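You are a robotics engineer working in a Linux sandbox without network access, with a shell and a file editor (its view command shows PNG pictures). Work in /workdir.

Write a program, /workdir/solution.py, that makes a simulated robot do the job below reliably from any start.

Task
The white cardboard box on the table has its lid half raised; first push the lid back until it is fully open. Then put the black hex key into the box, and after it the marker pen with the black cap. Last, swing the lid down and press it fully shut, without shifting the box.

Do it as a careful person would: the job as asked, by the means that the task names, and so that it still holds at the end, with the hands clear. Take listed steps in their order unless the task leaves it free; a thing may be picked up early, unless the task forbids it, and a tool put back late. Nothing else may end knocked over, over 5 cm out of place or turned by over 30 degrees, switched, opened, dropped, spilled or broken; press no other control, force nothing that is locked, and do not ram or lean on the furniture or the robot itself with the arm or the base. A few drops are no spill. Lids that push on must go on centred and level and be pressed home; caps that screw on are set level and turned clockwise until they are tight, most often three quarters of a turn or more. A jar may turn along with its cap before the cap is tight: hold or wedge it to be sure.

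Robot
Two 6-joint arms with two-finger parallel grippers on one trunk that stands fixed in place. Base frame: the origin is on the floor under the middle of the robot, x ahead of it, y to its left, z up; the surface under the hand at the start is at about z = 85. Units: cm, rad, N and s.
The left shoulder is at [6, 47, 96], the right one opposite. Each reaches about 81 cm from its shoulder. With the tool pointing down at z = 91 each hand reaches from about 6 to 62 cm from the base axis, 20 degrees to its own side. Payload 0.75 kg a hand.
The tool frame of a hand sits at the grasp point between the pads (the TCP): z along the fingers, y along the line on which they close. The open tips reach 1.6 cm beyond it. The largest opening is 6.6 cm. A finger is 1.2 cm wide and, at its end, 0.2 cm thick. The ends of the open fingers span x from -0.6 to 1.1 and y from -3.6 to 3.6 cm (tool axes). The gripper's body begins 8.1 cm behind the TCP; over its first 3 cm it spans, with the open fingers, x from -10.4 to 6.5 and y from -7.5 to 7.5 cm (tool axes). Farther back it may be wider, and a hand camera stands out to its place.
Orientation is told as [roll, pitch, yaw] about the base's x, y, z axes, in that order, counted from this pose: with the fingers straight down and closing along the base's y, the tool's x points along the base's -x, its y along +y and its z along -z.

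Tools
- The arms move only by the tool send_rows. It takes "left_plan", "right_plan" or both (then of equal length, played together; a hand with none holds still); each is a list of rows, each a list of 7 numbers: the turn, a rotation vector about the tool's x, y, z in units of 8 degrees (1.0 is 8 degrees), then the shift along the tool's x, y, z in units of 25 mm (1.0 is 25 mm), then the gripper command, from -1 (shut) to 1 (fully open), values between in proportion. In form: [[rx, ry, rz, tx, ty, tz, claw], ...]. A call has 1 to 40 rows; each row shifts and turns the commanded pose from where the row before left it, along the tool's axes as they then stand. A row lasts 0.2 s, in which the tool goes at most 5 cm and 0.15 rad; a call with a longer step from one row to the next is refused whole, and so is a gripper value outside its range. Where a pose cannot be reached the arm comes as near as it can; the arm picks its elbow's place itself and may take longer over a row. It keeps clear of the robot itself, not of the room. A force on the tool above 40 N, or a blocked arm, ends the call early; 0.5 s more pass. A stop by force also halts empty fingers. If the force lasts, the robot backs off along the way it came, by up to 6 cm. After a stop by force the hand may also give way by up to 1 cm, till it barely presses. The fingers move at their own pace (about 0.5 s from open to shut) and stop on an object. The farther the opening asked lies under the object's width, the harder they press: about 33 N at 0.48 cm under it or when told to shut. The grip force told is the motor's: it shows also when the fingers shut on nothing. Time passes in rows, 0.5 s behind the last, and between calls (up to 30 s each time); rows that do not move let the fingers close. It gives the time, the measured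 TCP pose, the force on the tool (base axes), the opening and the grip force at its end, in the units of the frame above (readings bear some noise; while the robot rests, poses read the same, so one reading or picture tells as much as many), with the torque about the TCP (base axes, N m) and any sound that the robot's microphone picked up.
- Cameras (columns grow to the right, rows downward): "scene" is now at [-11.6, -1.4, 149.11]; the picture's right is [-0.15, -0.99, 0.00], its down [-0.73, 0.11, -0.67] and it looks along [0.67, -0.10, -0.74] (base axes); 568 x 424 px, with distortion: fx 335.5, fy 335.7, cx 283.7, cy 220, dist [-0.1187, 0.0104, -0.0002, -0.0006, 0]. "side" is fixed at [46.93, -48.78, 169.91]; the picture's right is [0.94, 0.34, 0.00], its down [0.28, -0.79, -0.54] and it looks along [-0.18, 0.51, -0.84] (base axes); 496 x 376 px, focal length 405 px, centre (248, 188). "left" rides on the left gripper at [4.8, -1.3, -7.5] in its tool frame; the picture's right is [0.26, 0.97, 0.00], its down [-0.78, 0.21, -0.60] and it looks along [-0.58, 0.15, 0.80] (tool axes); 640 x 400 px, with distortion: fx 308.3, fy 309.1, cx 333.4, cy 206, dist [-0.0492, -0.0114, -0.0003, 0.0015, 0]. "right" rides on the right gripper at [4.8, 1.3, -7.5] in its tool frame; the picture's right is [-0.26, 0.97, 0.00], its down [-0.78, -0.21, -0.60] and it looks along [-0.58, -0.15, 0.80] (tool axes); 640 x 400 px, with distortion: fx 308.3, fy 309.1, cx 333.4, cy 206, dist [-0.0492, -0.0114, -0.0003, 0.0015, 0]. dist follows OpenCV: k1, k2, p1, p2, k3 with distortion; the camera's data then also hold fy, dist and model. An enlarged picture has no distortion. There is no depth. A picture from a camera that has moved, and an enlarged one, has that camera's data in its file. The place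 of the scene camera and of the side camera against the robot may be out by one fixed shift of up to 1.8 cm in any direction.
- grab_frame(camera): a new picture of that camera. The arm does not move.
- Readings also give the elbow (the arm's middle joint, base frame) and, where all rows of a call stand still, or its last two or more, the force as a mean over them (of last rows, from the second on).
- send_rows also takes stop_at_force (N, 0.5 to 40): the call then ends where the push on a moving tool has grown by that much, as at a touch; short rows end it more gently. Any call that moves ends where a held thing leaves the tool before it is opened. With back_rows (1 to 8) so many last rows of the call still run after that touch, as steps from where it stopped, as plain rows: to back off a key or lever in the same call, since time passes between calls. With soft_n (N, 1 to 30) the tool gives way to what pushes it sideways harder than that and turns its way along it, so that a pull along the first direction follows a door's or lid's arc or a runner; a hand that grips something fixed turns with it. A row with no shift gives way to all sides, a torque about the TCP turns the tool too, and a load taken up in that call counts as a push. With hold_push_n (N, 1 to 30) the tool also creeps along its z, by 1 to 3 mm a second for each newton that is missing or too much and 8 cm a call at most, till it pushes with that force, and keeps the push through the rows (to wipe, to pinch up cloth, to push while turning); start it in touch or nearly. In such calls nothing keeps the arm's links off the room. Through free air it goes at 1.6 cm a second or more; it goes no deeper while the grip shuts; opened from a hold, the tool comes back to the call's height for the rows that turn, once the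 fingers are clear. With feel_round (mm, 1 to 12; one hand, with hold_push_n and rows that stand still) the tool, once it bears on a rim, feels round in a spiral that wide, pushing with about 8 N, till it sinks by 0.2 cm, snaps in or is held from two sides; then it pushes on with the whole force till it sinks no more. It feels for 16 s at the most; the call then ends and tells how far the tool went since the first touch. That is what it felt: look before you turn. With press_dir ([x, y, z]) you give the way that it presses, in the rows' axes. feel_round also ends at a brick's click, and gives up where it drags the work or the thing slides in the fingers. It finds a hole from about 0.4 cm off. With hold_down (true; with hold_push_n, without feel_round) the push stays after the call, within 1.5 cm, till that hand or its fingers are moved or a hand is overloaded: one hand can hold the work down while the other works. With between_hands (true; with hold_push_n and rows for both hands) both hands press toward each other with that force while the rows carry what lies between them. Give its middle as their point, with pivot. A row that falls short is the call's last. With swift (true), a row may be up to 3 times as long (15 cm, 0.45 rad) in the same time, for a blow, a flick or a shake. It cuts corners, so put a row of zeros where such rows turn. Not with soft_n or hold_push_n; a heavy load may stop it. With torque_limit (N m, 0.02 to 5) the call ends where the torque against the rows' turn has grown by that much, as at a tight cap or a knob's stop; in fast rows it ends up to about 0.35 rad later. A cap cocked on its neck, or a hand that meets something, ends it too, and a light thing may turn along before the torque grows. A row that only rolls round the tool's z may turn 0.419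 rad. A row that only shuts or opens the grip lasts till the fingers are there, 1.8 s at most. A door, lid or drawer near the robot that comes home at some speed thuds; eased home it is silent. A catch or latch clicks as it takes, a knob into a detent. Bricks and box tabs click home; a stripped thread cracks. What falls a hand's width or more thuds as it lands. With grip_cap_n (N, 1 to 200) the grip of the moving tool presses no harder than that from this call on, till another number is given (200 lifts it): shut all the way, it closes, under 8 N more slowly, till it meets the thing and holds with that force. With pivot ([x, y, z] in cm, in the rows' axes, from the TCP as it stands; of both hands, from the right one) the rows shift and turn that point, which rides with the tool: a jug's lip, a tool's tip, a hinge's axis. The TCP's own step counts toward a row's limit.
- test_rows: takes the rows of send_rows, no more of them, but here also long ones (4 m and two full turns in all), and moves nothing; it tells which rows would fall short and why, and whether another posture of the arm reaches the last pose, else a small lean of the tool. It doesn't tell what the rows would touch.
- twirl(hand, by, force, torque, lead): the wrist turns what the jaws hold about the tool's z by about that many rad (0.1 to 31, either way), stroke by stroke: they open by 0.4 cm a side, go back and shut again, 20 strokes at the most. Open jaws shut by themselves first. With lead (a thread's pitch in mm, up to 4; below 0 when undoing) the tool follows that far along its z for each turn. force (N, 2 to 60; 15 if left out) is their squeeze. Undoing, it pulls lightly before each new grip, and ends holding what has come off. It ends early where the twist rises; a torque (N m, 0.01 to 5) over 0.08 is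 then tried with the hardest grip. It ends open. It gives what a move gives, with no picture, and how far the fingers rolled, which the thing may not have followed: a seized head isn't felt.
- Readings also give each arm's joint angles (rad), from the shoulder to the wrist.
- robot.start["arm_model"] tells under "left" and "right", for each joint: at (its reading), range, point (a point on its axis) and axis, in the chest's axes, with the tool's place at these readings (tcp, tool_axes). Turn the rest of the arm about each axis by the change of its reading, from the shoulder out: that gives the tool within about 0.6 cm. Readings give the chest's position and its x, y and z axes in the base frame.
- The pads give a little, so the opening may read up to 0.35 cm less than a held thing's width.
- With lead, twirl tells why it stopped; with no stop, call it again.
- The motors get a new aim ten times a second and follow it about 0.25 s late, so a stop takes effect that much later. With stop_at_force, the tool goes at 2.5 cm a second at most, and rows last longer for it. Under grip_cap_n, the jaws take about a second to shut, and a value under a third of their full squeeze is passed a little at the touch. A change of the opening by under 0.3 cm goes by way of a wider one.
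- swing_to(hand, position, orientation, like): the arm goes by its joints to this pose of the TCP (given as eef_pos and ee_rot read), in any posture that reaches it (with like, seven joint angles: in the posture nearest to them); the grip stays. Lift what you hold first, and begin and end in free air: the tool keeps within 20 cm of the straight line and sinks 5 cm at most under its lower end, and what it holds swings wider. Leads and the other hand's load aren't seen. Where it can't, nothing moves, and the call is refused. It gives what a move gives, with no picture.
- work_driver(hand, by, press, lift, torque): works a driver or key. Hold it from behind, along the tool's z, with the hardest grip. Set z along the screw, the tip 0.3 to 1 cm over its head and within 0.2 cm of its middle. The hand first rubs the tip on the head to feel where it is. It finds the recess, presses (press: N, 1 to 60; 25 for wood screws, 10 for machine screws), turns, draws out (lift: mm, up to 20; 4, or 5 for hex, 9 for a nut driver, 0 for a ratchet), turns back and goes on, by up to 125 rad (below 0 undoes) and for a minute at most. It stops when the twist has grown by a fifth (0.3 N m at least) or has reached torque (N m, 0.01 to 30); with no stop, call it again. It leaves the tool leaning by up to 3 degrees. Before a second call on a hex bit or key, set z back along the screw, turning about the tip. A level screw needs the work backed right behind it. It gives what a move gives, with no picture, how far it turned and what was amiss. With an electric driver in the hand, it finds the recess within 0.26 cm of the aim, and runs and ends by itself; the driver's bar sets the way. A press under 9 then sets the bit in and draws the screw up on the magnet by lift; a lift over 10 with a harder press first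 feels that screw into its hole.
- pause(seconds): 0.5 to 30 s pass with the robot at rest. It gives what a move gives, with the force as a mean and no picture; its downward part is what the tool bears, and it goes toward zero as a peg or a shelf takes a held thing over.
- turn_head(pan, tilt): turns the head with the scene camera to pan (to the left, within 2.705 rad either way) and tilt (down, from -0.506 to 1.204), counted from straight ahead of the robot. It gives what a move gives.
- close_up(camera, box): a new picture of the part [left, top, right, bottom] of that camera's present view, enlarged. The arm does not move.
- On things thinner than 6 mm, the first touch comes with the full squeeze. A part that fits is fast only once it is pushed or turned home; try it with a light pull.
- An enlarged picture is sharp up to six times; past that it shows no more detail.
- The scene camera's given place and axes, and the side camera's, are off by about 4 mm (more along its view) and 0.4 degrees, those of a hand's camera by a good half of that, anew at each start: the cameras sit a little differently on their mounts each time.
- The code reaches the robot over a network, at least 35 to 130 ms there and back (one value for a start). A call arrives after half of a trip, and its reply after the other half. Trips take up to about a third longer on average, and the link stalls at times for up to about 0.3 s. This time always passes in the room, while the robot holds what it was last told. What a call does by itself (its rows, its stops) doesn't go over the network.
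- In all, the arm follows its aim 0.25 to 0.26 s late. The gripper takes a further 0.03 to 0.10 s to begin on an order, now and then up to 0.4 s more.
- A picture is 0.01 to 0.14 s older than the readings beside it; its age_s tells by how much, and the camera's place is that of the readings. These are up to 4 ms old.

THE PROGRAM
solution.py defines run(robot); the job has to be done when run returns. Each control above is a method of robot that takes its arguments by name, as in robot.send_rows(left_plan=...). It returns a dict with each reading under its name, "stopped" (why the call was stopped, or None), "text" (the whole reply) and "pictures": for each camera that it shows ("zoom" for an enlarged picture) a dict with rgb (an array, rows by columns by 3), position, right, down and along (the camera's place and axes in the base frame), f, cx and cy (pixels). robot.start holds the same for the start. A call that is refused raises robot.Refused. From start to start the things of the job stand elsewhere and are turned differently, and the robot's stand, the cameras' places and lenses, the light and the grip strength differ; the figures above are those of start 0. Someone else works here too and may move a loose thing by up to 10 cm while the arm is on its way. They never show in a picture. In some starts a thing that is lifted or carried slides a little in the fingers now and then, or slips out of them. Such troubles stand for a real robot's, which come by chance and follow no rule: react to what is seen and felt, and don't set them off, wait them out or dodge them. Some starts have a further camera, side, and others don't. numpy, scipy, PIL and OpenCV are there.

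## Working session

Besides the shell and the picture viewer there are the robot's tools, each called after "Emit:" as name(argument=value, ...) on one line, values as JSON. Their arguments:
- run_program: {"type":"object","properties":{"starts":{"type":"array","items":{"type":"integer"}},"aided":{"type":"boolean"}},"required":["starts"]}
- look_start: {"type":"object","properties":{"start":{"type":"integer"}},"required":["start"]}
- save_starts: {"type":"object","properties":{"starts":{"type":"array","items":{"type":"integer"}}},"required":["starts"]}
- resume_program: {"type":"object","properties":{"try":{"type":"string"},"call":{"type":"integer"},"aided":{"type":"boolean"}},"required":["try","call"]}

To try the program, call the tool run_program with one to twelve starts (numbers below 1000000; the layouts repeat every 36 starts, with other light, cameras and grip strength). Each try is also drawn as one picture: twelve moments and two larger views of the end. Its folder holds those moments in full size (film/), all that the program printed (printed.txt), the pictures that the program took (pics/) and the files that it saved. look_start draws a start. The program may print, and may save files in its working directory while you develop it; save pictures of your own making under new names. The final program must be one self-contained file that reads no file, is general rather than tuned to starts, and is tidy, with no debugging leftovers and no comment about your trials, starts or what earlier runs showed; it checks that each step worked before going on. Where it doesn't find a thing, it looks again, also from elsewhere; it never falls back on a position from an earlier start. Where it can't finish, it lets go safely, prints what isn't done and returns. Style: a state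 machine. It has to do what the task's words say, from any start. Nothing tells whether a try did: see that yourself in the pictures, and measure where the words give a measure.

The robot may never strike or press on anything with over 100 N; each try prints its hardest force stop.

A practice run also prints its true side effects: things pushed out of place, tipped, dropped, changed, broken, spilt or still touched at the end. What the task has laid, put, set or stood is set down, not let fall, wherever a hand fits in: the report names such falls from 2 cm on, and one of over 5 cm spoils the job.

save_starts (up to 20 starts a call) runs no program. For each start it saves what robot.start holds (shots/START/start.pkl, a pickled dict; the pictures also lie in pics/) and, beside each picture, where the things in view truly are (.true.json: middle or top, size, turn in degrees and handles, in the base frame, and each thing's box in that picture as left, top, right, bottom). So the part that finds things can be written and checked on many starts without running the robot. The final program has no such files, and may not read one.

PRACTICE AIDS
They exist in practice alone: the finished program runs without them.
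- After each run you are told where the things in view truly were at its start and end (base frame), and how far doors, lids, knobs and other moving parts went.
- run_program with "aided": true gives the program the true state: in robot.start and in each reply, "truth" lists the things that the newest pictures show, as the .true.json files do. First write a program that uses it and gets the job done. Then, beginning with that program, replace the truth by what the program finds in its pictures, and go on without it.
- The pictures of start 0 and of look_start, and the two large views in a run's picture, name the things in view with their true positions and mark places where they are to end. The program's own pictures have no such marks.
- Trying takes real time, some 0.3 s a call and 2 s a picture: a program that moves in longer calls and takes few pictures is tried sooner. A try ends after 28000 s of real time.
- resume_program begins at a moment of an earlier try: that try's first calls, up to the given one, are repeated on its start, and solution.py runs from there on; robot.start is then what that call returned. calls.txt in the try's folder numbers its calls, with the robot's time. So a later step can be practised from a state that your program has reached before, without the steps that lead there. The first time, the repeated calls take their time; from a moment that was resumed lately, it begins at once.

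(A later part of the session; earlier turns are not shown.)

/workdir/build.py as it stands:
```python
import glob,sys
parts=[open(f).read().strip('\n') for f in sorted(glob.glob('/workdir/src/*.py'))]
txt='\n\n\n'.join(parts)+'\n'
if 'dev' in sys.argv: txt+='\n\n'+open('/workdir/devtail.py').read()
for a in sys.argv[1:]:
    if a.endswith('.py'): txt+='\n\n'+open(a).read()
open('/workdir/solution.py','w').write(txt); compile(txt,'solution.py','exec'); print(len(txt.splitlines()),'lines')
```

```bash
cd /workdir; cat src/g_arm.py; python build.py; python -m pyflakes solution.py; grep -n -i -E "open\(|truth|pickle|imwrite|import |start [0-9]|trial|debug|TODO" solution.py
```

```text
# ---------------------------------------------------------------- the arms
#
# A tool pose is six numbers: the TCP, a yaw about the vertical, and then a lean of the fingers toward x and y.

POINTING_DOWN = np.diag([-1.0, 1.0, -1.0])
TIP = np.array([0.2, 0.0, 1.6])
WIDE = 6.6


def tool_frame(poses):
    leaning = rot(stack(poses[..., 5], -poses[..., 4], 0.0))
    return Frame(poses[..., :3], leaning @ about(UP, poses[..., 3]) @ POINTING_DOWN)


def shifted(poses, shift):
    return poses + np.concatenate([shift, np.zeros_like(shift)], axis=-1)


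def apart(first, second):
    return length((first - second) * (1, 1, 1, 8, 15, 15))


def between(first, last, count):
    """Evenly spaced poses after the first, up to the last."""
    return first[..., None, :] + (np.arange(1, count + 1) / count)[:, None] * (last - first)[..., None, :]


def finger_balls(opening, side):
    """Balls (x, y, z, radius) that fill one finger, in the tool frame."""
    # Sections along z: least and greatest x, inner and outer face from the pad's plane.
    sections = np.array([(-7.5, -2.1, 2.1, 0.5, 2.7), (-5.0, -2.85, 2.95, 0.45, 2.7),
                         (-3.3, -2.2, 2.4, 0.3, 2.4), (1.6, -0.35, 0.75, 0.0, 0.2)])
    balls = []
    for z in (1.48, 1.1, 0.6, 0.0, -0.7, -1.5, -2.4, -3.3, -4.2, -5.1, -6.5):
        low, high, inner, outer = (np.interp(z, sections[:, 0], sections[:, k]) for k in range(1, 5))
        radius = min((outer - inner) / 2, 0.7)
        for y in (inner + radius, outer - radius) if outer - inner > 1.6 else ((inner + outer) / 2,):
            for x in np.linspace(low + radius, high - radius, 2 if z > -1 else 3):
                balls.append((x, side * (opening / 2 + y), z, radius))
    return np.array(balls)


def body_balls():
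    """Balls that fill the rail, the cameras and the wrist, in the tool frame."""
    rail = [(x, y, -8.5, 1.0) for x in (-1.3, 1.3) for y in np.linspace(-6.6, 6.6, 10)]
    cameras = [(5.2, y, -8.6, 1.25) for y in (-1.3, 1.3)] + [(3.2, 0, -8.7, 1.2), (-3.3, 0, -9.6, 1.4)]
    cameras += [(-5.3, 0, -11.5, 1.8), (-8.0, -0.8, -11.3, 2.5), (-8.0, 0.8, -11.3, 2.5), (-9.6, 0, -10.0, 1.2)]
    wrist = [(0, -5.6, -9.8, 1.6), (0, 5.6, -9.8, 1.6), (-1, 0, -11.8, 2.8), (-0.5, 0, -15.5, 3.6), (0, 0, -19.5, 3.8)]
    return np.array(rail + cameras + wrist)


def hand_balls(opening):
    return np.vstack([finger_balls(opening, -1), finger_balls(opening, 1), body_balls()])


class Reach:
    """The geometry of an arm with its elbow up."""

    RESERVE = 2.5

    def __init__(self, model, chest):
        points = np.array(model["point"]) + chest
        self.shoulder = points[1]
        self.upper, self.fore = length(points[3] - points[1]), length(points[5] - points[3])
        self.hand = length(np.array(model["tcp"]) + chest - points[5])
        self.range, self.reserve = np.array(model["range"]), self.RESERVE

    def bearing(self, positions):
        return np.arctan2(positions[..., 1] - self.shoulder[1], positions[..., 0] - self.shoulder[0])

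    def poses(self, frame):
        """Frames as tool poses, with the yaw that the wrist would take."""
        fingers = frame.axes[..., 2]
        lean = unit(fingers[..., :2]) * np.arccos(np.clip(-fingers[..., 2:], -1, 1))
        upright = rot(stack(-lean[..., 1], lean[..., 0], 0.0)) @ frame.axes @ POINTING_DOWN
        about_right = self.bearing(frame.position - self.hand * fingers) - self.wrist_angles(frame)[2]
        yaw = about_right + wrap(np.arctan2(upright[..., 1, 0], upright[..., 0, 0]) - about_right)
        return np.concatenate([frame.position, yaw[..., None], lean], axis=-1)

    def raised(self, poses, rise, back, lean=0.0, aside=0.0, lean_aside=0.0):
        """Poses lifted, drawn toward the shoulder and leaned away from it, and the like to the side."""
        x, y, _ = np.moveaxis(heading(self.bearing(poses)), -1, 0)
        return poses + stack(-back * x - aside * y, -back * y + aside * x, rise, 0.0,
                             lean * x - lean_aside * y, lean * y + lean_aside * x)

    def joints(self, frame):
        """The wrist's place, the forearm's direction and the shoulder's level axis."""
        wrist = frame.position - self.hand * frame.axes[..., 2]
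        span, bearing = wrist - self.shoulder, self.bearing(wrist)
        distance = length(span)
        cosine = (self.fore ** 2 + distance ** 2 - self.upper ** 2) / (2 * self.fore * distance)
        slope = np.arctan2(length(span[..., :2]), span[..., 2]) + np.arccos(np.clip(cosine, -1, 1))
        fore = np.sin(slope)[..., None] * heading(bearing) + np.cos(slope)[..., None] * UP
        return wrist, fore, heading(bearing + np.pi / 2)

    def wrist_angles(self, frame):
        """The forearm's roll, the wrist's bend and the tool's roll."""
        _, fore, side = self.joints(frame)
        x, y, fingers = np.moveaxis(frame.axes, -1, 0)
        bend_axis = np.cross(fore, fingers)
        return (np.arctan2(dot(np.cross(side, bend_axis), fore), dot(side, bend_axis)),
                np.arccos(np.clip(dot(fore, fingers), -1, 1)), np.arctan2(dot(bend_axis, x), dot(bend_axis, y)))

    def slack(self, path):
        """Room left along paths before the nearest limit, in cm of reach or like amounts of turn.

        A reserve of reach does not count: there the joints' friction reads as a force that stops the arm.
        """
        span = path.position - self.hand * path.axes[..., 2] - self.shoulder
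        fore_roll, bend, tool_roll = self.wrist_angles(path)
        turns = [self.range[5, 1] - 0.03 - bend, bend - 0.3, 1.3 - np.abs(fore_roll),
                 self.range[6, 1] - 0.1 - np.abs(np.unwrap(tool_roll))]
        stretch = np.minimum(self.upper + self.fore - self.reserve - length(span), length(span[..., :2]) - 12.0)
        return np.minimum(stretch, 20 * np.min(turns, axis=0))

    def filled(self, frame, balls):
        """Centres and radii of balls that ride on the tool, followed by some along the forearm."""
        wrist, fore, _ = self.joints(frame)
        steps = np.linspace(4.0, self.fore, 7)
        forearm = wrist[..., None, :] - steps[:, None] * fore[..., None, :]
        return np.concatenate([frame.to_world(balls[:, :3]), forearm], axis=-2), np.r_[balls[:, 3], np.full(7, 3.0)]

    def levers(self, frame):
        """How the tool turns with each of the five joint axes, and shifts with the arm's mount (6 by 7)."""
        _, fore, side = self.joints(frame)
        fingers, levers = frame.axes[:, 2], np.zeros((6, 7))
        levers[:3, :5] = np.transpose([UP, side, fore, unit(np.cross(fore, fingers)), fingers])
        levers[3:5, 5:] = np.eye(2)
        return levers


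class Arm:
    """Moves one arm along tool poses, steering by its readings and by what it has learnt about their error.

    The readings tell the TCP's place well, but for the shift of the scene camera's frame, and its turn less well.
    """

    ROW_TURN, ROW_SHIFT = np.radians(8), 2.5
    DOUBT = np.diag(np.array([0.02, 0.03, 0.03, 0.03, 0.025, 1.1, 1.1]) ** 2)
    SCATTER = np.diag(np.array([0.005, 0.005, 0.005, 0.15, 0.15, 0.4]) ** 2)
    NO_LOAD = np.zeros((0, 4))

    def __init__(self, robot, name):
        self.robot, self.name = robot, name
        self.reach = Reach(robot.start["arm_model"][name], np.array(robot.start["chest position"]))
        self.mount = self.reach.shoulder
        self.offsets, self.doubt, self.looks = np.zeros(7), self.DOUBT, 0
        self.claw, self.trail, self.travelled, self.stopped_retreats = 1.0, [], 1, 0
        self.load, self.marks, self.dangling = self.NO_LOAD, None, 0
        self.read(robot.start)
        self.eye = View(robot.start["pictures"][name]).carried(self.reading.inverse())

    @functools.cache
    def behind_fingers(self, opening):
        """The part of the camera's picture that shows nothing but the fingers."""
        fingers = np.vstack([finger_balls(opening, -1), finger_balls(opening, 1)])
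        masks = [self.eye.cover(finger[:, :3], finger[:, 3]) for finger in np.split(fingers, 2)]
        return np.any([shrink(grow(mask, 20), 12) for mask in masks], axis=0) | ~self.eye.valid

    def read(self, reply):
        axes = Rotation.from_euler("xyz", reply[self.name + "_ee_rot"]).as_matrix() @ POINTING_DOWN
        self.reading, self.opening = Frame(reply[self.name + "_eef_pos"], axes), reply[self.name + "_opening"]
        self.reply = reply

    @property
    def error(self):
        return self.reach.levers(self.reading) @ self.offsets

    @property
    def frame(self):
        error = self.error
        return Frame(self.reading.position + error[3:], rot(error[:3]) @ self.reading.axes)

    @property
    def pose(self):
        return self.reach.poses(self.frame)

    @property
    def parking(self):
        return np.r_[self.mount + (22, 0, 20), 0, 0, 0]

    def uncertainty(self):
        """Standard deviations of the tool's turn and shift."""
        levers = self.reach.levers(self.frame)
        return np.sqrt(np.diag(levers @ (self.doubt + 0.06 * self.DOUBT) @ levers.T + self.SCATTER))

    def learn(self, change, covariance):
        """Takes in a turn and shift of the tool that a picture showed, as offsets of the joints and the mount."""
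        levers = self.reach.levers(self.frame)
        doubt = self.doubt + 0.03 * self.DOUBT
        gain = doubt @ levers.T @ np.linalg.inv(levers @ doubt @ levers.T + 4 * covariance + self.SCATTER)
        self.offsets, self.doubt = self.offsets + gain @ change, doubt - gain @ levers @ doubt
        self.reach.shoulder = self.mount + self.error[3:]
        self.looks += 1

    def picture(self):
        picture = self.robot.grab_frame(camera=self.name)["pictures"][self.name]
        return View(picture).moved(self.error, self.reading.position)

    def black_parts(self):
        light = self.picture().tones(1.5)[0]
        return (light < np.percentile(light, 85) - 0.9) & ~self.behind_fingers(round(self.opening, 1))

    def watch_load(self):
        """Notes where the camera shows the black parts of the held thing."""
        gripped = self.load[np.abs(self.load[:, 1]) < 0.4]
        marks = self.eye.cover(gripped[:, :3], gripped[:, 3] + 0.4) & self.black_parts()
        self.marks = marks if marks.sum() > 60 else None

    def check_load(self):
        """If the held thing is no longer where the camera showed it, takes it to hang down by its heavier end."""
        if self.marks is not None and grow(self.black_parts(), 20)[self.marks].mean() < 0.5:
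            self.marks, self.dangling = None, 1 if self.load[:, 0].mean() > 0 else -1
            self.load = np.array([(self.dangling * far * np.sin(angle), 0, far * np.cos(angle), 1.5)
                                  for far in (4, 7, 10) for angle in np.linspace(-0.3, 1.2, 6)])
            raise Trouble(f"the thing in the {self.name} hand has slipped")

    def forget_load(self):
        self.load, self.marks, self.dangling = self.NO_LOAD, None, 0

    def send(self, rows, **options):
        rows = [[*map(float, row), self.claw] for row in rows]
        self.read(self.robot.send_rows(**{self.name + "_plan": rows}, **options))
        if self.reply["stopped"]:
            raise Trouble(f"the {self.name} arm: {self.reply['stopped'][:100]}")

    def rows_through(self, poses):
        """Rows that lead from where the tool is through these poses."""
        error, frames = self.error, tool_frame(np.vstack([self.pose, poses]))
        axes = rot(-error[:3]) @ frames.axes
        back = axes[:-1].swapaxes(-1, -2)
        turns = Rotation.from_matrix(back @ axes[1:]).as_rotvec()
        return np.c_[turns / self.ROW_TURN, apply(back, np.diff(frames.position, axis=0)) / self.ROW_SHIFT]

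    @staticmethod
    def steps(first, last, pace):
        change = last - first
        turn = (abs(change[3]) + length(change[4:])) / min(0.13, 0.05 + 0.04 * pace)
        return between(first, last, max(1, int(np.ceil(max(length(change[:3]) / pace, turn)))))

    def follow(self, waypoints, pace=0.5, rows=2):
        """Goes through the waypoints at this many cm a row, making up for its lag every so many rows."""
        corners = np.vstack([self.pose, waypoints])
        path = np.vstack([self.steps(first, last, pace) for first, last in zip(corners, corners[1:])])
        for piece in np.array_split(path, int(np.ceil(len(path) / rows))):
            self.send(self.rows_through(np.vstack([self.steps(self.pose, piece[0], 1.2 * pace), piece[1:]])))
            if length(self.pose[:3] - piece[-1, :3]) > 4.0:
                raise Trouble(f"the {self.name} arm fell short of its path")
        for pose in waypoints:
            been_there = [apart(pose, earlier) < 0.5 for earlier in self.trail] + [True]
            self.trail[been_there.index(True):] = [pose]

    def retrace(self, keep):
        """Goes back along the trail, its way from the parking place without loops, till so many waypoints are left.

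        Each time that it is stopped on the way back, it keeps a cm closer to the shoulder.
        """
        keep = min(keep, len(self.trail))
        way = self.reach.raised(np.array(self.trail[keep - 1:][::-1]), 0.0, min(self.stopped_retreats, 3))
        self.stopped_retreats += 1
        self.follow(way, pace=0.8)
        self.stopped_retreats, self.trail[keep:] = 0, []

    def settle(self, pose, tolerance=0.2):
        """Nudges the tool onto a pose; gives how far off it stays."""
        for _ in range(4):
            miss = pose - self.pose
            if length(miss[:3]) < tolerance and length(miss[3:]) < 0.1 * tolerance + 0.01:
                break
            self.send(self.rows_through(self.steps(self.pose, pose, 0.8)))
        return length(pose[:3] - self.pose[:3])

    def grip(self, opening):
        self.claw = float(np.clip(2 * opening / WIDE - 1, -1, 1))
        if abs(opening - self.opening) > 0.15:
            self.send(np.zeros((4, 6)))

    def press_down(self, force, seconds, sweep=(0, 0)):
        """Creeps straight down until the tool bears with this force, sweeping over the table meanwhile if told to."""
        count = int(5 * seconds)
        row = np.r_[0, 0, 0, np.r_[sweep, 0] @ self.reading.axes / self.ROW_SHIFT / count]
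        self.send([row] * count, hold_push_n=force, press_dir=[float(part) for part in -UP @ self.reading.axes])

    def height(self):
        """How far the lower fingertip is above the table."""
        return height_of(self.frame, hand_balls(self.opening))
2037 lines
7:import copy
8:import functools
9:import itertools
10:from collections import Counter, namedtuple
11:from enum import Enum
13:import cv2
14:import numpy as np
15:from scipy import ndimage
16:from scipy.spatial.transform import Rotation
python3.13: No module named pyflakes
```

Emit:
run_program(starts=[1000,1001,1002,1003,1004,1005,1006,1007,1008,1009], aided=false)

```text
start 1000: the program ran to its end; ended at 1043 s after 806 calls; force stops 0; side effects: none; picture: runs/046_start1000/film.png
truly, at the start (base frame, cm): box lid middle [42.1, 11.0, 99.7], turned to 74.9 degrees (shut 0.0, open 150.0); hex key middle [46.0, -16.3, 85.2], turned -44.0 degrees; toy box middle [45.3, 8.8, 89.3], turned 56.0 degrees; marker pen middle [34.2, -37.0, 85.9], turned 55.0 degrees; front right wheel middle [52.9, -17.7, 89.7], turned to 0.0 degrees (shut 0.0, open 360.0); car roof middle [59.7, -14.4, 94.1], turned -35.0 degrees; front left wheel middle [37.3, 37.5, 87.8], turned to 0.1 degrees (shut 0.0, open 360.0); car roof middle [43.2, 41.1, 93.3], turned -90.0 degrees; toy car middle [58.7, -15.8, 91.5], turned -35.0 degrees; rear right wheel middle [58.6, -9.5, 89.7], turned to 0.0 degrees (shut 0.0, open 360.0); front left wheel middle [58.9, -21.9, 89.7], turned to 0.0 degrees (shut 0.0, open 360.0); toy car middle [41.9, 41.2, 90.4], turned -90.0 degrees; rear left wheel middle [47.2, 37.4, 89.4], turned to 0.1 degrees (shut 0.0, open 360.0)
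truly, at the end (base frame, cm): box lid middle [45.6, 9.2, 93.6], turned to -0.0 degrees (shut 0.0, open 150.0); hex key middle [45.3, 10.0, 85.6], turned 67.0 degrees; toy box middle [45.2, 9.5, 89.3], turned 53.0 degrees; marker pen middle [45.1, 9.9, 86.5], turned -116.0 degrees; car roof middle [40.4, 54.9, 93.3], turned -91.0 degrees; car roof middle [43.2, 41.1, 93.3], turned -90.0 degrees; roof screw middle [43.8, 41.1, 93.5], turned -90.0 degrees; front left wheel middle [34.4, 51.3, 87.8], turned to 0.1 degrees (shut 0.0, open 360.0); toy car middle [39.1, 54.9, 90.4], turned -91.0 degrees; toy car middle [41.9, 41.2, 90.4], turned -90.0 degrees; front left wheel middle [37.3, 37.5, 87.8], turned to 0.1 degrees (shut 0.0, open 360.0); rear left wheel middle [44.3, 51.2, 89.4], turned to 0.1 degrees (shut 0.0, open 360.0); rear left wheel middle [47.2, 37.4, 89.4], turned to 0.1 degrees (shut 0.0, open 360.0); front left wheel middle [50.6, 51.1, 90.5], turned to 0.3 degrees (shut 0.0, open 360.0); car roof middle [56.5, 54.7, 95.9], turned -91.0 degrees; front left wheel middle [53.5, 37.5, 90.5], turned to 0.3 degrees (shut 0.0, open 360.0)
truly, parts that move: box lid turns from 0 (shut) to 150 (open) degrees: 74.9 at the start, -0 to 150 on the way, -0 at the end; front right wheel turns from 0 (shut) to 360 (open) degrees: 0 at the start, 0 to 0 on the way, 0 at the end; front left wheel turns from 0 (shut) to 360 (open) degrees: 0.1 at the start, 0.1 to 0.1 on the way, 0.1 at the end; rear right wheel turns from 0 (shut) to 360 (open) degrees: 0 at the start, 0 to 0 on the way, 0 at the end; front left wheel turns from 0 (shut) to 360 (open) degrees: 0 at the start, 0 to 0 on the way, 0 at the end; rear left wheel turns from 0 (shut) to 360 (open) degrees: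 0.1 at the start, 0 to 0.1 on the way, 0.1 at the end; front left wheel turns from 0 (shut) to 360 (open) degrees: 0.3 at the start, 0.3 to 0.3 on the way, 0.3 at the end; front left wheel turns from 0 (shut) to 360 (open) degrees: 0.1 at the start, 0.1 to 0.1 on the way, 0.1 at the end
FETCH: the hex key is no longer under the hand
The hex key lies in the box.
The marker pen lies in the box.
Done: key and pen are in the box, its lid is shut.

start 1001: the program ran to its end; ended at 923 s after 679 calls; force stops 0; side effects: none; picture: runs/046_start1001/film.png
truly, at the start (base frame, cm): box lid middle [46.8, 13.8, 99.7], turned to 74.9 degrees (shut 0.0, open 150.0); hex key middle [48.8, -10.4, 85.2], turned 38.0 degrees; toy box middle [47.7, 17.6, 89.3], turned 166.0 degrees; marker pen middle [37.8, -18.2, 85.9], turned -86.0 degrees; front left wheel middle [42.3, 32.5, 87.8], turned to 0.1 degrees (shut 0.0, open 360.0); car roof middle [48.2, 36.1, 93.3], turned -90.0 degrees; toy car middle [46.9, 36.2, 90.4], turned -90.0 degrees; rear left wheel middle [52.2, 32.4, 89.4], turned to 0.1 degrees (shut 0.0, open 360.0); direction switch middle [66.6, -66.5, 103.9], slid to -0.5 (shut -0.5, open 0.5); parts tray middle [58.2, -65.0, 86.2], turned -92.0 degrees
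truly, at the end (base frame, cm): box lid middle [47.7, 18.2, 93.6], turned to -0.0 degrees (shut 0.0, open 150.0); hex key middle [49.7, 18.3, 85.6], turned -24.0 degrees; toy box middle [47.6, 17.6, 89.3], turned 166.0 degrees; marker pen middle [47.8, 15.9, 86.3], turned -25.0 degrees; car roof middle [45.4, 49.9, 93.3], turned -91.0 degrees; roof screw middle [46.0, 49.9, 93.5], turned -91.0 degrees; front left wheel middle [39.4, 46.3, 87.8], turned to 0.1 degrees (shut 0.0, open 360.0); bonnet screw middle [43.5, 36.2, 90.7], turned -90.0 degrees; toy car middle [44.1, 49.9, 90.4], turned -91.0 degrees; car roof middle [48.2, 36.1, 93.3], turned -90.0 degrees; roof screw middle [48.8, 36.1, 93.5], turned -90.0 degrees; rear left wheel middle [49.3, 46.2, 89.4], turned to 0.1 degrees (shut 0.0, open 360.0); toy car middle [46.9, 36.2, 90.4], turned -90.0 degrees; front left wheel middle [42.3, 32.5, 87.8], turned to 0.1 degrees (shut 0.0, open 360.0); bonnet screw middle [56.8, 49.8, 93.3], turned -91.0 degrees; front left wheel middle [55.6, 46.1, 90.5], turned to 0.3 degrees (shut 0.0, open 360.0)
truly, parts that move: box lid turns from 0 (shut) to 150 (open) degrees: 74.9 at the start, -0 to 150 on the way, -0 at the end; front left wheel turns from 0 (shut) to 360 (open) degrees: 0.1 at the start, 0 to 0.1 on the way, 0.1 at the end; rear left wheel turns from 0 (shut) to 360 (open) degrees: 0.1 at the start, 0.1 to 0.1 on the way, 0.1 at the end; direction switch slides from -5 (shut) to 5 (open) mm: -5 at the start, -5 to -5 on the way, -5 at the end; front left wheel turns from 0 (shut) to 360 (open) degrees: 0.1 at the start, 0.1 to 0.1 on the way, 0.1 at the end; rear left wheel turns from 0 (shut) to 360 (open) degrees: 0.1 at the start, 0.1 to 0.1 on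 the way, 0.1 at the end; front left wheel turns from 0 (shut) to 360 (open) degrees: 0.1 at the start, 0.1 to 0.1 on the way, 0.1 at the end; front left wheel turns from 0 (shut) to 360 (open) degrees: 0.3 at the start, 0.3 to 0.3 on the way, 0.3 at the end
FETCH: the right arm: stopped in row 2 (right hand): the held thing left the tool; the commanded pose is now the measured 
The hex key lies in the box.
The marker pen lies in the box.
Done: key and pen are in the box, its lid is shut.

start 1002: the program ran to its end; ended at 729 s after 554 calls; force stops 0; side effects: none; picture: runs/046_start1002/film.png
truly, at the start (base frame, cm): box lid middle [45.7, 11.6, 99.7], turned to 74.9 degrees (shut 0.0, open 150.0); hex key middle [34.2, -7.2, 85.2], turned 130.0 degrees; toy box middle [41.8, 12.0, 89.3], turned -95.0 degrees; marker pen middle [38.9, -24.4, 85.9], turned 65.0 degrees; front right wheel middle [47.9, -12.7, 89.7], turned to 0.0 degrees (shut 0.0, open 360.0); car roof middle [54.7, -9.4, 94.1], turned -35.0 degrees; toy car middle [53.7, -10.8, 91.5], turned -35.0 degrees; rear right wheel middle [53.6, -4.5, 89.7], turned to 0.0 degrees (shut 0.0, open 360.0); front left wheel middle [53.9, -16.9, 89.7], turned to 0.0 degrees (shut 0.0, open 360.0); rear left wheel middle [59.6, -8.7, 89.7], turned to 0.0 degrees (shut 0.0, open 360.0); front left wheel middle [32.3, 42.5, 87.8], turned to 0.1 degrees (shut 0.0, open 360.0); car roof middle [38.2, 46.1, 93.3], turned -90.0 degrees; rear left wheel middle [42.2, 42.4, 89.4], turned to 0.1 degrees (shut 0.0, open 360.0); toy car middle [36.9, 46.2, 90.4], turned -90.0 degrees; front left wheel middle [48.5, 42.5, 90.5], turned to 0.3 degrees (shut 0.0, open 360.0)
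truly, at the end (base frame, cm): box lid middle [41.2, 12.0, 93.6], turned to -0.0 degrees (shut 0.0, open 150.0); hex key middle [41.7, 10.8, 85.6], turned 97.0 degrees; toy box middle [41.8, 12.0, 89.3], turned -95.0 degrees; marker pen middle [42.1, 11.6, 86.6], turned 87.0 degrees; car roof middle [38.2, 46.1, 93.3], turned -90.0 degrees; car roof middle [35.4, 59.9, 93.3], turned -91.0 degrees; toy car middle [36.9, 46.2, 90.4], turned -90.0 degrees; front left wheel middle [32.3, 42.5, 87.8], turned to 0.1 degrees (shut 0.0, open 360.0); front left wheel middle [29.4, 56.3, 87.8], turned to 0.1 degrees (shut 0.0, open 360.0); toy car middle [34.1, 59.9, 90.4], turned -91.0 degrees; rear left wheel middle [39.3, 56.2, 89.4], turned to 0.1 degrees (shut 0.0, open 360.0); rear left wheel middle [42.2, 42.4, 89.4], turned to 0.1 degrees (shut 0.0, open 360.0); front left wheel middle [45.6, 56.1, 90.5], turned to 0.3 degrees (shut 0.0, open 360.0); direction switch middle [56.6, -56.5, 103.9], slid to -0.5 (shut -0.5, open 0.5); car roof middle [51.5, 59.7, 95.9], turned -91.0 degrees; car roof middle [54.3, 46.1, 95.9], turned -90.0 degrees
truly, parts that move: box lid turns from 0 (shut) to 150 (open) degrees: 74.9 at the start, -0 to 150 on the way, -0 at the end; front right wheel turns from 0 (shut) to 360 (open) degrees: 0 at the start, 0 to 0 on the way, 0 at the end; rear right wheel turns from 0 (shut) to 360 (open) degrees: 0 at the start, 0 to 0 on the way, 0 at the end; front left wheel turns from 0 (shut) to 360 (open) degrees: 0 at the start, 0 to 0 on the way, 0 at the end; rear left wheel turns from 0 (shut) to 360 (open) degrees: 0 at the start, 0 to 0 on the way, 0 at the end; front left wheel turns from 0 (shut) to 360 (open) degrees: 0.1 at the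 start, 0.1 to 0.1 on the way, 0.1 at the end; rear left wheel turns from 0 (shut) to 360 (open) degrees: 0.1 at the start, 0.1 to 0.1 on the way, 0.1 at the end; front left wheel turns from 0 (shut) to 360 (open) degrees: 0.3 at the start, 0.3 to 0.3 on the way, 0.3 at the end
The hex key lies in the box.
The marker pen lies in the box.
Done: key and pen are in the box, its lid is shut.

start 1003: the program ran to its end; ended at 702 s after 478 calls; force stops 0; side effects: none; picture: runs/046_start1003/film.png
truly, at the start (base frame, cm): box lid middle [47.1, -2.8, 99.7], turned to 74.9 degrees (shut 0.0, open 150.0); hex key middle [44.8, -21.0, 85.2], turned 100.0 degrees; toy box middle [50.9, -3.5, 89.3], turned 79.0 degrees; marker pen middle [40.1, -34.0, 85.9], turned -60.0 degrees; car roof middle [45.4, 44.9, 93.3], turned -91.0 degrees; bonnet screw middle [40.7, 45.0, 90.7], turned -91.0 degrees; toy car middle [44.1, 44.9, 90.4], turned -91.0 degrees; front left wheel middle [39.4, 41.3, 87.8], turned to 0.1 degrees (shut 0.0, open 360.0); car roof middle [48.2, 31.1, 93.3], turned -90.0 degrees; rear left wheel middle [49.3, 41.2, 89.4], turned to 0.1 degrees (shut 0.0, open 360.0); toy car middle [46.9, 31.1, 90.4], turned -90.0 degrees; front left wheel middle [42.3, 27.5, 87.8], turned to 0.1 degrees (shut 0.0, open 360.0); front left wheel middle [55.6, 41.1, 90.5], turned to 0.3 degrees (shut 0.0, open 360.0); car roof middle [61.5, 44.7, 95.9], turned -91.0 degrees; toy car middle [60.2, 44.7, 93.0], turned -91.0 degrees; front right wheel middle [57.9, -27.7, 89.7], turned to 0.0 degrees (shut 0.0, open 360.0)
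truly, at the end (base frame, cm): box lid middle [51.3, -3.7, 93.6], turned to -0.0 degrees (shut 0.0, open 150.0); hex key middle [49.9, -5.7, 85.6], turned 54.0 degrees; toy box middle [50.7, -3.6, 89.3], turned 79.0 degrees; marker pen middle [51.6, -4.3, 86.8], turned 63.0 degrees; bonnet screw middle [40.7, 45.0, 90.7], turned -91.0 degrees; car roof middle [45.4, 44.9, 93.3], turned -91.0 degrees; front left wheel middle [39.4, 41.3, 87.8], turned to 0.1 degrees (shut 0.0, open 360.0); toy car middle [44.1, 44.9, 90.4], turned -91.0 degrees; car roof middle [48.2, 31.1, 93.3], turned -90.0 degrees; rear left wheel middle [49.3, 41.2, 89.4], turned to 0.1 degrees (shut 0.0, open 360.0); toy car middle [46.9, 31.1, 90.4], turned -90.0 degrees; front left wheel middle [42.3, 27.5, 87.8], turned to 0.1 degrees (shut 0.0, open 360.0); front left wheel middle [55.6, 41.1, 90.5], turned to 0.3 degrees (shut 0.0, open 360.0); car roof middle [61.5, 44.7, 95.9], turned -91.0 degrees; toy car middle [60.2, 44.7, 93.0], turned -91.0 degrees; rear left wheel middle [52.2, 27.4, 89.4], turned to 0.1 degrees (shut 0.0, open 360.0)
truly, parts that move: box lid turns from 0 (shut) to 150 (open) degrees: 74.9 at the start, -0 to 150 on the way, -0 at the end; front left wheel turns from 0 (shut) to 360 (open) degrees: 0.1 at the start, 0.1 to 0.1 on the way, 0.1 at the end; rear left wheel turns from 0 (shut) to 360 (open) degrees: 0.1 at the start, 0.1 to 0.1 on the way, 0.1 at the end; front left wheel turns from 0 (shut) to 360 (open) degrees: 0.1 at the start, 0.1 to 0.1 on the way, 0.1 at the end; front left wheel turns from 0 (shut) to 360 (open) degrees: 0.3 at the start, 0.3 to 0.3 on the way, 0.3 at the end; front right wheel turns from 0 (shut) to 360 (open) degrees: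 0 at the start, 0 to 0 on the way, 0 at the end; rear left wheel turns from 0 (shut) to 360 (open) degrees: 0.1 at the start, 0.1 to 0.1 on the way, 0.1 at the end; rear left wheel turns from 0 (shut) to 360 (open) degrees: 0.1 at the start, 0.1 to 0.1 on the way, 0.1 at the end
The hex key lies in the box.
The marker pen lies in the box.
Done: key and pen are in the box, its lid is shut.

start 1004: the program ran to its end; ended at 730 s after 564 calls; force stops 0; side effects: none; picture: runs/046_start1004/film.png
truly, at the start (base frame, cm): box lid middle [47.9, 2.4, 99.7], turned to 74.9 degrees (shut 0.0, open 150.0); hex key middle [33.3, -16.2, 85.2], turned 180.0 degrees; toy box middle [44.3, 0.9, 89.3], turned -68.0 degrees; marker pen middle [35.4, -27.6, 85.9], turned 85.0 degrees; front left wheel middle [37.3, 32.5, 87.8], turned to 0.1 degrees (shut 0.0, open 360.0); car roof middle [43.2, 36.1, 93.3], turned -90.0 degrees; front right wheel middle [52.9, -22.7, 89.7], turned to 0.0 degrees (shut 0.0, open 360.0); rear left wheel middle [47.2, 32.4, 89.4], turned to 0.1 degrees (shut 0.0, open 360.0); toy car middle [41.9, 36.2, 90.4], turned -90.0 degrees; car roof middle [59.7, -19.4, 94.1], turned -35.0 degrees; rear right wheel middle [58.6, -14.5, 89.7], turned to 0.0 degrees (shut 0.0, open 360.0); toy car middle [58.7, -20.8, 91.5], turned -35.0 degrees; front left wheel middle [53.5, 32.5, 90.5], turned to 0.3 degrees (shut 0.0, open 360.0); front left wheel middle [58.9, -26.9, 89.7], turned to 0.0 degrees (shut 0.0, open 360.0)
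truly, at the end (base frame, cm): box lid middle [43.5, 0.8, 93.6], turned to -0.0 degrees (shut 0.0, open 150.0); hex key middle [46.9, 0.5, 85.6], turned -93.0 degrees; toy box middle [44.1, 1.0, 89.3], turned -68.0 degrees; marker pen middle [44.1, 0.7, 86.3], turned -90.0 degrees; car roof middle [40.4, 49.9, 93.3], turned -91.0 degrees; toy car middle [39.1, 49.9, 90.4], turned -91.0 degrees; front left wheel middle [34.4, 46.3, 87.8], turned to 0.1 degrees (shut 0.0, open 360.0); car roof middle [43.2, 36.1, 93.3], turned -90.0 degrees; rear left wheel middle [44.3, 46.2, 89.4], turned to 0.1 degrees (shut 0.0, open 360.0); toy car middle [41.9, 36.2, 90.4], turned -90.0 degrees; front left wheel middle [37.3, 32.5, 87.8], turned to 0.1 degrees (shut 0.0, open 360.0); front left wheel middle [50.6, 46.1, 90.5], turned to 0.3 degrees (shut 0.0, open 360.0); car roof middle [56.5, 49.7, 95.9], turned -91.0 degrees; rear left wheel middle [47.2, 32.4, 89.4], turned to 0.1 degrees (shut 0.0, open 360.0); toy car middle [55.2, 49.7, 93.0], turned -91.0 degrees; car roof middle [59.3, 36.1, 95.9], turned -90.0 degrees
truly, parts that move: box lid turns from 0 (shut) to 150 (open) degrees: 74.9 at the start, -0 to 150 on the way, -0 at the end; front left wheel turns from 0 (shut) to 360 (open) degrees: 0.1 at the start, 0.1 to 0.1 on the way, 0.1 at the end; front right wheel turns from 0 (shut) to 360 (open) degrees: 0 at the start, 0 to 0 on the way, 0 at the end; rear left wheel turns from 0 (shut) to 360 (open) degrees: 0.1 at the start, 0 to 0.1 on the way, 0.1 at the end; rear right wheel turns from 0 (shut) to 360 (open) degrees: 0 at the start, 0 to 0 on the way, 0 at the end; front left wheel turns from 0 (shut) to 360 (open) degrees: 0.3 at the start, 0.3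 to 0.3 on the way, 0.3 at the end; front left wheel turns from 0 (shut) to 360 (open) degrees: 0 at the start, 0 to 0 on the way, 0 at the end; front left wheel turns from 0 (shut) to 360 (open) degrees: 0.1 at the start, 0.1 to 0.1 on the way, 0.1 at the end
The hex key lies in the box.
The marker pen lies in the box.
Done: key and pen are in the box, its lid is shut.

start 1005: the program ran to its end; ended at 943 s after 658 calls; force stops 0; side effects: none; picture: runs/046_start1005/film.png
truly, at the start (base frame, cm): box lid middle [53.6, 12.2, 99.7], turned to 74.9 degrees (shut 0.0, open 150.0); hex key middle [49.9, -8.8, 85.2], turned 88.0 degrees; toy box middle [51.1, 9.2, 89.3], turned -39.0 degrees; marker pen middle [53.0, -34.4, 85.9], turned 105.0 degrees; front right wheel middle [39.6, 58.7, 87.8], turned to 0.1 degrees (shut 0.0, open 360.0); car roof middle [45.4, 54.9, 93.3], turned -91.0 degrees; toy car middle [44.1, 54.9, 90.4], turned -91.0 degrees; front left wheel middle [39.4, 51.3, 87.8], turned to 0.1 degrees (shut 0.0, open 360.0); rear right wheel middle [49.4, 58.5, 89.4], turned to 0.1 degrees (shut 0.0, open 360.0); rear left wheel middle [49.3, 51.2, 89.4], turned to 0.1 degrees (shut 0.0, open 360.0); front right wheel middle [55.8, 58.5, 90.5], turned to 0.3 degrees (shut 0.0, open 360.0); car roof middle [48.2, 41.1, 93.3], turned -90.0 degrees; front right wheel middle [57.9, -17.7, 89.7], turned to 0.0 degrees (shut 0.0, open 360.0); front left wheel middle [55.6, 51.1, 90.5], turned to 0.3 degrees (shut 0.0, open 360.0); toy car middle [46.9, 41.2, 90.4], turned -90.0 degrees; car roof middle [61.5, 54.7, 95.9], turned -91.0 degrees
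truly, at the end (base frame, cm): box lid middle [50.7, 8.8, 93.6], turned to -0.0 degrees (shut 0.0, open 150.0); hex key middle [51.3, 9.1, 85.6], turned 163.0 degrees; toy box middle [51.0, 9.3, 89.3], turned -39.0 degrees; marker pen middle [50.7, 9.4, 86.6], turned 143.0 degrees; car roof middle [45.4, 54.9, 93.3], turned -91.0 degrees; front left wheel middle [39.4, 51.3, 87.8], turned to 0.1 degrees (shut 0.0, open 360.0); car roof middle [48.2, 41.1, 93.3], turned -90.0 degrees; toy car middle [44.1, 54.9, 90.4], turned -91.0 degrees; front left wheel middle [42.3, 37.5, 87.8], turned to 0.1 degrees (shut 0.0, open 360.0); toy car middle [46.9, 41.2, 90.4], turned -90.0 degrees; rear left wheel middle [49.3, 51.2, 89.4], turned to 0.1 degrees (shut 0.0, open 360.0); rear left wheel middle [52.2, 37.4, 89.4], turned to 0.1 degrees (shut 0.0, open 360.0); front left wheel middle [55.6, 51.1, 90.5], turned to 0.3 degrees (shut 0.0, open 360.0); car roof middle [61.5, 54.7, 95.9], turned -91.0 degrees; front right wheel middle [58.5, 44.8, 90.5], turned to 0.3 degrees (shut 0.0, open 360.0); toy car middle [60.2, 54.7, 93.0], turned -91.0 degrees
truly, parts that move: box lid turns from 0 (shut) to 150 (open) degrees: 74.9 at the start, -0 to 150 on the way, -0 at the end; front right wheel turns from 0 (shut) to 360 (open) degrees: 0.1 at the start, 0.1 to 0.1 on the way, 0.1 at the end; front left wheel turns from 0 (shut) to 360 (open) degrees: 0.1 at the start, 0.1 to 0.1 on the way, 0.1 at the end; rear right wheel turns from 0 (shut) to 360 (open) degrees: 0.1 at the start, 0 to 0.3 on the way, 0 at the end; rear left wheel turns from 0 (shut) to 360 (open) degrees: 0.1 at the start, 0.1 to 0.3 on the way, 0.1 at the end; front right wheel turns from 0 (shut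) to 360 (open) degrees: 0.3 at the start, 0.3 to 0.3 on the way, 0.3 at the end; front right wheel turns from 0 (shut) to 360 (open) degrees: 0 at the start, 0 to 0 on the way, 0 at the end; front left wheel turns from 0 (shut) to 360 (open) degrees: 0.3 at the start, 0.3 to 0.3 on the way, 0.3 at the end
The hex key lies in the box.
The marker pen lies in the box.
Done: key and pen are in the box, its lid is shut.

start 1006: the program ran to its end; ended at 854 s after 618 calls; force stops 0; side effects: none; picture: runs/046_start1006/film.png
truly, at the start (base frame, cm): box lid middle [48.8, 9.5, 99.7], turned to 74.9 degrees (shut 0.0, open 150.0); hex key middle [39.0, -8.3, 85.2], turned -120.0 degrees; toy box middle [49.6, 5.7, 89.3], turned 12.0 degrees; marker pen middle [41.2, -21.9, 85.9], turned 163.0 degrees; front left wheel middle [42.3, 37.5, 87.8], turned to 0.1 degrees (shut 0.0, open 360.0); front right wheel middle [57.9, -17.7, 89.7], turned to 0.0 degrees (shut 0.0, open 360.0); car roof middle [48.2, 41.1, 93.3], turned -90.0 degrees; car roof middle [64.7, -14.4, 94.1], turned -35.0 degrees; toy car middle [46.9, 41.1, 90.4], turned -90.0 degrees; toy car middle [63.7, -15.8, 91.5], turned -35.0 degrees; rear right wheel middle [63.6, -9.5, 89.7], turned to 0.0 degrees (shut 0.0, open 360.0); rear left wheel middle [52.2, 37.4, 89.4], turned to 0.1 degrees (shut 0.0, open 360.0)
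truly, at the end (base frame, cm): box lid middle [49.6, 5.3, 93.6], turned to -0.0 degrees (shut 0.0, open 150.0); hex key middle [47.3, 4.2, 85.6], turned -164.0 degrees; toy box middle [49.5, 5.8, 89.3], turned 12.0 degrees; marker pen middle [48.4, 4.3, 86.6], turned -8.0 degrees; car roof middle [45.4, 54.9, 93.3], turned -91.0 degrees; front left wheel middle [39.4, 51.3, 87.8], turned to 0.1 degrees (shut 0.0, open 360.0); car roof middle [48.2, 41.1, 93.3], turned -90.0 degrees; toy car middle [44.1, 54.9, 90.4], turned -91.0 degrees; front left wheel middle [42.3, 37.5, 87.8], turned to 0.1 degrees (shut 0.0, open 360.0); toy car middle [46.9, 41.1, 90.4], turned -90.0 degrees; rear left wheel middle [49.3, 51.2, 89.4], turned to 0.1 degrees (shut 0.0, open 360.0); rear left wheel middle [52.2, 37.4, 89.4], turned to 0.1 degrees (shut 0.0, open 360.0); front left wheel middle [55.6, 51.1, 90.5], turned to 0.3 degrees (shut 0.0, open 360.0); car roof middle [61.5, 54.7, 95.9], turned -91.0 degrees; front left wheel middle [58.5, 37.5, 90.5], turned to 0.3 degrees (shut 0.0, open 360.0); toy car middle [60.2, 54.7, 93.0], turned -91.0 degrees
truly, parts that move: box lid turns from 0 (shut) to 150 (open) degrees: 74.9 at the start, -0 to 150 on the way, -0 at the end; front left wheel turns from 0 (shut) to 360 (open) degrees: 0.1 at the start, 0 to 0.1 on the way, 0 at the end; front right wheel turns from 0 (shut) to 360 (open) degrees: 0 at the start, 0 to 0 on the way, 0 at the end; rear right wheel turns from 0 (shut) to 360 (open) degrees: 0 at the start, 0 to 0 on the way, 0 at the end; rear left wheel turns from 0 (shut) to 360 (open) degrees: 0.1 at the start, 0 to 0.1 on the way, 0.1 at the end; front left wheel turns from 0 (shut) to 360 (open) degrees: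 0.1 at the start, 0.1 to 0.1 on the way, 0.1 at the end; front left wheel turns from 0 (shut) to 360 (open) degrees: 0.1 at the start, 0.1 to 0.1 on the way, 0.1 at the end; front left wheel turns from 0 (shut) to 360 (open) degrees: 0.3 at the start, 0.3 to 0.3 on the way, 0.3 at the end
The hex key lies in the box.
The marker pen lies in the box.
Done: key and pen are in the box, its lid is shut.

start 1007: the program ran to its end; ended at 912 s after 726 calls; force stops 0; side effects: none; picture: runs/046_start1007/film.png
truly, at the start (base frame, cm): box lid middle [27.8, 24.1, 99.7], turned to 74.9 degrees (shut 0.0, open 150.0); hex key middle [40.5, 3.8, 85.2], turned 3.0 degrees; toy box middle [31.5, 25.4, 89.3], turned 109.0 degrees; marker pen middle [34.4, -26.9, 85.9], turned 92.0 degrees; car roof middle [38.2, 56.1, 93.3], turned -90.0 degrees; roof screw middle [38.8, 56.1, 93.5], turned -90.0 degrees; bonnet screw middle [33.5, 56.2, 90.7], turned -90.0 degrees; toy car middle [36.9, 56.2, 90.4], turned -90.0 degrees; front left wheel middle [32.3, 52.5, 87.8], turned to 0.1 degrees (shut 0.0, open 360.0); rear left wheel middle [42.2, 52.4, 89.4], turned to 0.1 degrees (shut 0.0, open 360.0); direction switch middle [56.6, -46.5, 103.9], slid to -0.5 (shut -0.5, open 0.5); front left wheel middle [48.5, 52.5, 90.5], turned to 0.3 degrees (shut 0.0, open 360.0); car roof middle [54.3, 56.1, 95.9], turned -90.0 degrees; car roof middle [35.4, 69.9, 93.3], turned -91.0 degrees; roof screw middle [36.0, 69.9, 93.5], turned -91.0 degrees; toy car middle [53.0, 56.1, 93.0], turned -90.0 degrees
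truly, at the end (base frame, cm): box lid middle [31.8, 25.8, 93.6], turned to -0.0 degrees (shut 0.0, open 150.0); hex key middle [31.7, 26.2, 85.6], turned -87.0 degrees; toy box middle [31.3, 25.7, 89.3], turned 109.0 degrees; marker pen middle [31.0, 25.5, 86.9], turned 109.0 degrees; car roof middle [38.2, 56.1, 93.3], turned -90.0 degrees; roof screw middle [38.8, 56.1, 93.5], turned -90.0 degrees; bonnet screw middle [33.5, 56.2, 90.7], turned -90.0 degrees; front left wheel middle [32.3, 52.5, 87.8], turned to 0.1 degrees (shut 0.0, open 360.0); toy car middle [36.9, 56.2, 90.4], turned -90.0 degrees; direction switch middle [56.6, -46.5, 103.9], slid to -0.5 (shut -0.5, open 0.5); rear left wheel middle [42.2, 52.4, 89.4], turned to 0.1 degrees (shut 0.0, open 360.0); car roof middle [35.4, 69.9, 93.3], turned -91.0 degrees; roof screw middle [36.0, 69.9, 93.5], turned -91.0 degrees; bonnet screw middle [49.6, 56.2, 93.3], turned -90.0 degrees; front left wheel middle [48.5, 52.5, 90.5], turned to 0.3 degrees (shut 0.0, open 360.0); bonnet screw middle [30.7, 70.0, 90.7], turned -91.0 degrees
truly, parts that move: box lid turns from 0 (shut) to 150 (open) degrees: 74.9 at the start, -0 to 150 on the way, -0 at the end; front left wheel turns from 0 (shut) to 360 (open) degrees: 0.1 at the start, 0.1 to 0.1 on the way, 0.1 at the end; rear left wheel turns from 0 (shut) to 360 (open) degrees: 0.1 at the start, 0 to 0.1 on the way, 0.1 at the end; direction switch slides from -5 (shut) to 5 (open) mm: -5 at the start, -5 to -5 on the way, -5 at the end; front left wheel turns from 0 (shut) to 360 (open) degrees: 0.3 at the start, 0.3 to 0.3 on the way, 0.3 at the end; front left wheel turns from 0 (shut) to 360 (open) degrees: 0.1 at the start, 0.1 to 0.1 on the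 way, 0.1 at the end; rear left wheel turns from 0 (shut) to 360 (open) degrees: 0.1 at the start, 0.1 to 0.1 on the way, 0.1 at the end; rear right wheel turns from 0 (shut) to 360 (open) degrees: 0 at the start, 0 to 0 on the way, 0 at the end
The hex key lies in the box.
FETCH: the marker pen is no longer under the hand
The marker pen lies in the box.
Done: key and pen are in the box, its lid is shut.

start 1008: the program ran to its end; ended at 650 s after 505 calls; force stops 0; side effects: none; picture: runs/046_start1008/film.png
truly, at the start (base frame, cm): box lid middle [47.6, 6.4, 99.7], turned to 74.9 degrees (shut 0.0, open 150.0); hex key middle [40.9, -12.8, 85.2], turned -81.0 degrees; toy box middle [43.9, 7.6, 89.3], turned -108.0 degrees; marker pen middle [36.3, -25.8, 85.9], turned -60.0 degrees; front right wheel middle [47.9, -22.7, 89.7], turned to 0.0 degrees (shut 0.0, open 360.0); car roof middle [38.2, 36.1, 93.3], turned -90.0 degrees; front left wheel middle [32.3, 32.5, 87.8], turned to 0.1 degrees (shut 0.0, open 360.0); car roof middle [54.7, -19.4, 94.1], turned -35.0 degrees; rear left wheel middle [42.2, 32.4, 89.4], turned to 0.1 degrees (shut 0.0, open 360.0); rear right wheel middle [53.6, -14.5, 89.7], turned to 0.0 degrees (shut 0.0, open 360.0); toy car middle [36.9, 36.1, 90.4], turned -90.0 degrees; toy car middle [53.7, -20.8, 91.5], turned -35.0 degrees; front left wheel middle [48.5, 32.5, 90.5], turned to 0.3 degrees (shut 0.0, open 360.0); front left wheel middle [53.9, -26.9, 89.7], turned to 0.0 degrees (shut 0.0, open 360.0); car roof middle [54.3, 36.1, 95.9], turned -90.0 degrees; rear left wheel middle [59.6, -18.7, 89.7], turned to 0.0 degrees (shut 0.0, open 360.0)
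truly, at the end (base frame, cm): box lid middle [43.3, 7.8, 93.6], turned to -0.0 degrees (shut 0.0, open 150.0); hex key middle [44.1, 4.3, 85.6], turned -104.0 degrees; toy box middle [43.8, 7.6, 89.3], turned -108.0 degrees; marker pen middle [44.8, 6.6, 86.4], turned 70.0 degrees; car roof middle [35.4, 49.9, 93.3], turned -91.0 degrees; car roof middle [38.2, 36.1, 93.3], turned -90.0 degrees; toy car middle [34.1, 49.9, 90.4], turned -91.0 degrees; front left wheel middle [29.4, 46.3, 87.8], turned to 0.1 degrees (shut 0.0, open 360.0); rear left wheel middle [39.3, 46.2, 89.4], turned to 0.1 degrees (shut 0.0, open 360.0); toy car middle [36.9, 36.1, 90.4], turned -90.0 degrees; car roof middle [51.5, 49.7, 95.9], turned -91.0 degrees; front left wheel middle [45.6, 46.1, 90.5], turned to 0.3 degrees (shut 0.0, open 360.0); front left wheel middle [32.3, 32.5, 87.8], turned to 0.1 degrees (shut 0.0, open 360.0); toy car middle [50.2, 49.7, 93.0], turned -91.0 degrees; rear left wheel middle [42.2, 32.4, 89.4], turned to 0.1 degrees (shut 0.0, open 360.0); car roof middle [54.3, 36.1, 95.9], turned -90.0 degrees
truly, parts that move: box lid turns from 0 (shut) to 150 (open) degrees: 74.9 at the start, -0 to 150 on the way, -0 at the end; front right wheel turns from 0 (shut) to 360 (open) degrees: 0 at the start, 0 to 0 on the way, 0 at the end; front left wheel turns from 0 (shut) to 360 (open) degrees: 0.1 at the start, 0.1 to 0.1 on the way, 0.1 at the end; rear left wheel turns from 0 (shut) to 360 (open) degrees: 0.1 at the start, 0.1 to 0.1 on the way, 0.1 at the end; rear right wheel turns from 0 (shut) to 360 (open) degrees: 0 at the start, 0 to 0 on the way, 0 at the end; front left wheel turns from 0 (shut) to 360 (open) degrees: 0.3 at the start, 0.3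 to 0.3 on the way, 0.3 at the end; front left wheel turns from 0 (shut) to 360 (open) degrees: 0 at the start, 0 to 0 on the way, 0 at the end; rear left wheel turns from 0 (shut) to 360 (open) degrees: 0 at the start, 0 to 0 on the way, 0 at the end
The hex key lies in the box.
The marker pen lies in the box.
Done: key and pen are in the box, its lid is shut.

start 1009: the program ran to its end; ended at 726 s after 571 calls; force stops 0; side effects: none; picture: runs/046_start1009/film.png
truly, at the start (base frame, cm): box lid middle [52.4, 16.9, 99.7], turned to 74.9 degrees (shut 0.0, open 150.0); hex key middle [43.7, 2.4, 85.2], turned -157.0 degrees; toy box middle [52.4, 13.0, 89.3], turned 0.0 degrees; marker pen middle [41.2, -25.0, 85.9], turned -20.0 degrees; direction switch middle [56.6, -56.5, 103.9], slid to -0.5 (shut -0.5, open 0.5); cordless screwdriver middle [58.5, -56.5, 97.5], turned -90.0 degrees; parts tray middle [48.2, -55.0, 86.2], turned -92.0 degrees; car roof middle [38.2, 46.1, 93.3], turned -90.0 degrees; front left wheel middle [32.3, 42.5, 87.8], turned to 0.1 degrees (shut 0.0, open 360.0); rear left wheel middle [42.2, 42.4, 89.4], turned to 0.1 degrees (shut 0.0, open 360.0); bonnet screw middle [33.5, 46.2, 90.7], turned -90.0 degrees; stop button middle [56.9, -44.5, 88.7], slid to -0.0 (shut 0.0, open 0.3); toy car middle [36.9, 46.2, 90.4], turned -90.0 degrees; start button middle [56.9, -38.5, 88.7], slid to -0.0 (shut 0.0, open 0.3); front left wheel middle [48.5, 42.5, 90.5], turned to 0.3 degrees (shut 0.0, open 360.0); rear right wheel middle [53.6, -4.5, 89.7], turned to 0.0 degrees (shut 0.0, open 360.0)
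truly, at the end (base frame, cm): box lid middle [52.2, 12.6, 93.6], turned to -0.0 degrees (shut 0.0, open 150.0); hex key middle [51.2, 12.8, 85.6], turned -168.0 degrees; toy box middle [52.2, 13.1, 89.3], turned 0.0 degrees; marker pen middle [51.5, 11.6, 86.7], turned 168.0 degrees; car roof middle [38.2, 46.1, 93.3], turned -90.0 degrees; car roof middle [35.4, 59.9, 93.3], turned -91.0 degrees; toy car middle [36.9, 46.2, 90.4], turned -90.0 degrees; front left wheel middle [32.3, 42.5, 87.8], turned to 0.1 degrees (shut 0.0, open 360.0); rear left wheel middle [42.2, 42.4, 89.4], turned to 0.1 degrees (shut 0.0, open 360.0); front left wheel middle [29.4, 56.3, 87.8], turned to 0.1 degrees (shut 0.0, open 360.0); rear left wheel middle [39.3, 56.2, 89.4], turned to 0.1 degrees (shut 0.0, open 360.0); toy car middle [34.1, 59.9, 90.4], turned -91.0 degrees; direction switch middle [56.6, -56.5, 103.9], slid to -0.5 (shut -0.5, open 0.5); front left wheel middle [45.6, 56.1, 90.5], turned to 0.3 degrees (shut 0.0, open 360.0); car roof middle [54.3, 46.1, 95.9], turned -90.0 degrees; front left wheel middle [48.5, 42.5, 90.5], turned to 0.3 degrees (shut 0.0, open 360.0)
truly, parts that move: box lid turns from 0 (shut) to 150 (open) degrees: 74.9 at the start, -0 to 150 on the way, -0 at the end; direction switch slides from -5 (shut) to 5 (open) mm: -5 at the start, -5 to -5 on the way, -5 at the end; front left wheel turns from 0 (shut) to 360 (open) degrees: 0.1 at the start, 0.1 to 0.1 on the way, 0.1 at the end; rear left wheel turns from 0 (shut) to 360 (open) degrees: 0.1 at the start, 0 to 0.1 on the way, 0.1 at the end; stop button slides from 0 (shut) to 3 (open) mm: -0 at the start, -0 to -0 on the way, -0 at the end; start button slides from 0 (shut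) to 3 (open) mm: -0 at the start, -0 to -0 on the way, -0 at the end; front left wheel turns from 0 (shut) to 360 (open) degrees: 0.3 at the start, 0.3 to 0.3 on the way, 0.3 at the end; rear right wheel turns from 0 (shut) to 360 (open) degrees: 0 at the start, 0 to 0 on the way, 0 at the end
The hex key lies in the box.
The marker pen lies in the box.
Done: key and pen are in the box, its lid is shut.
```

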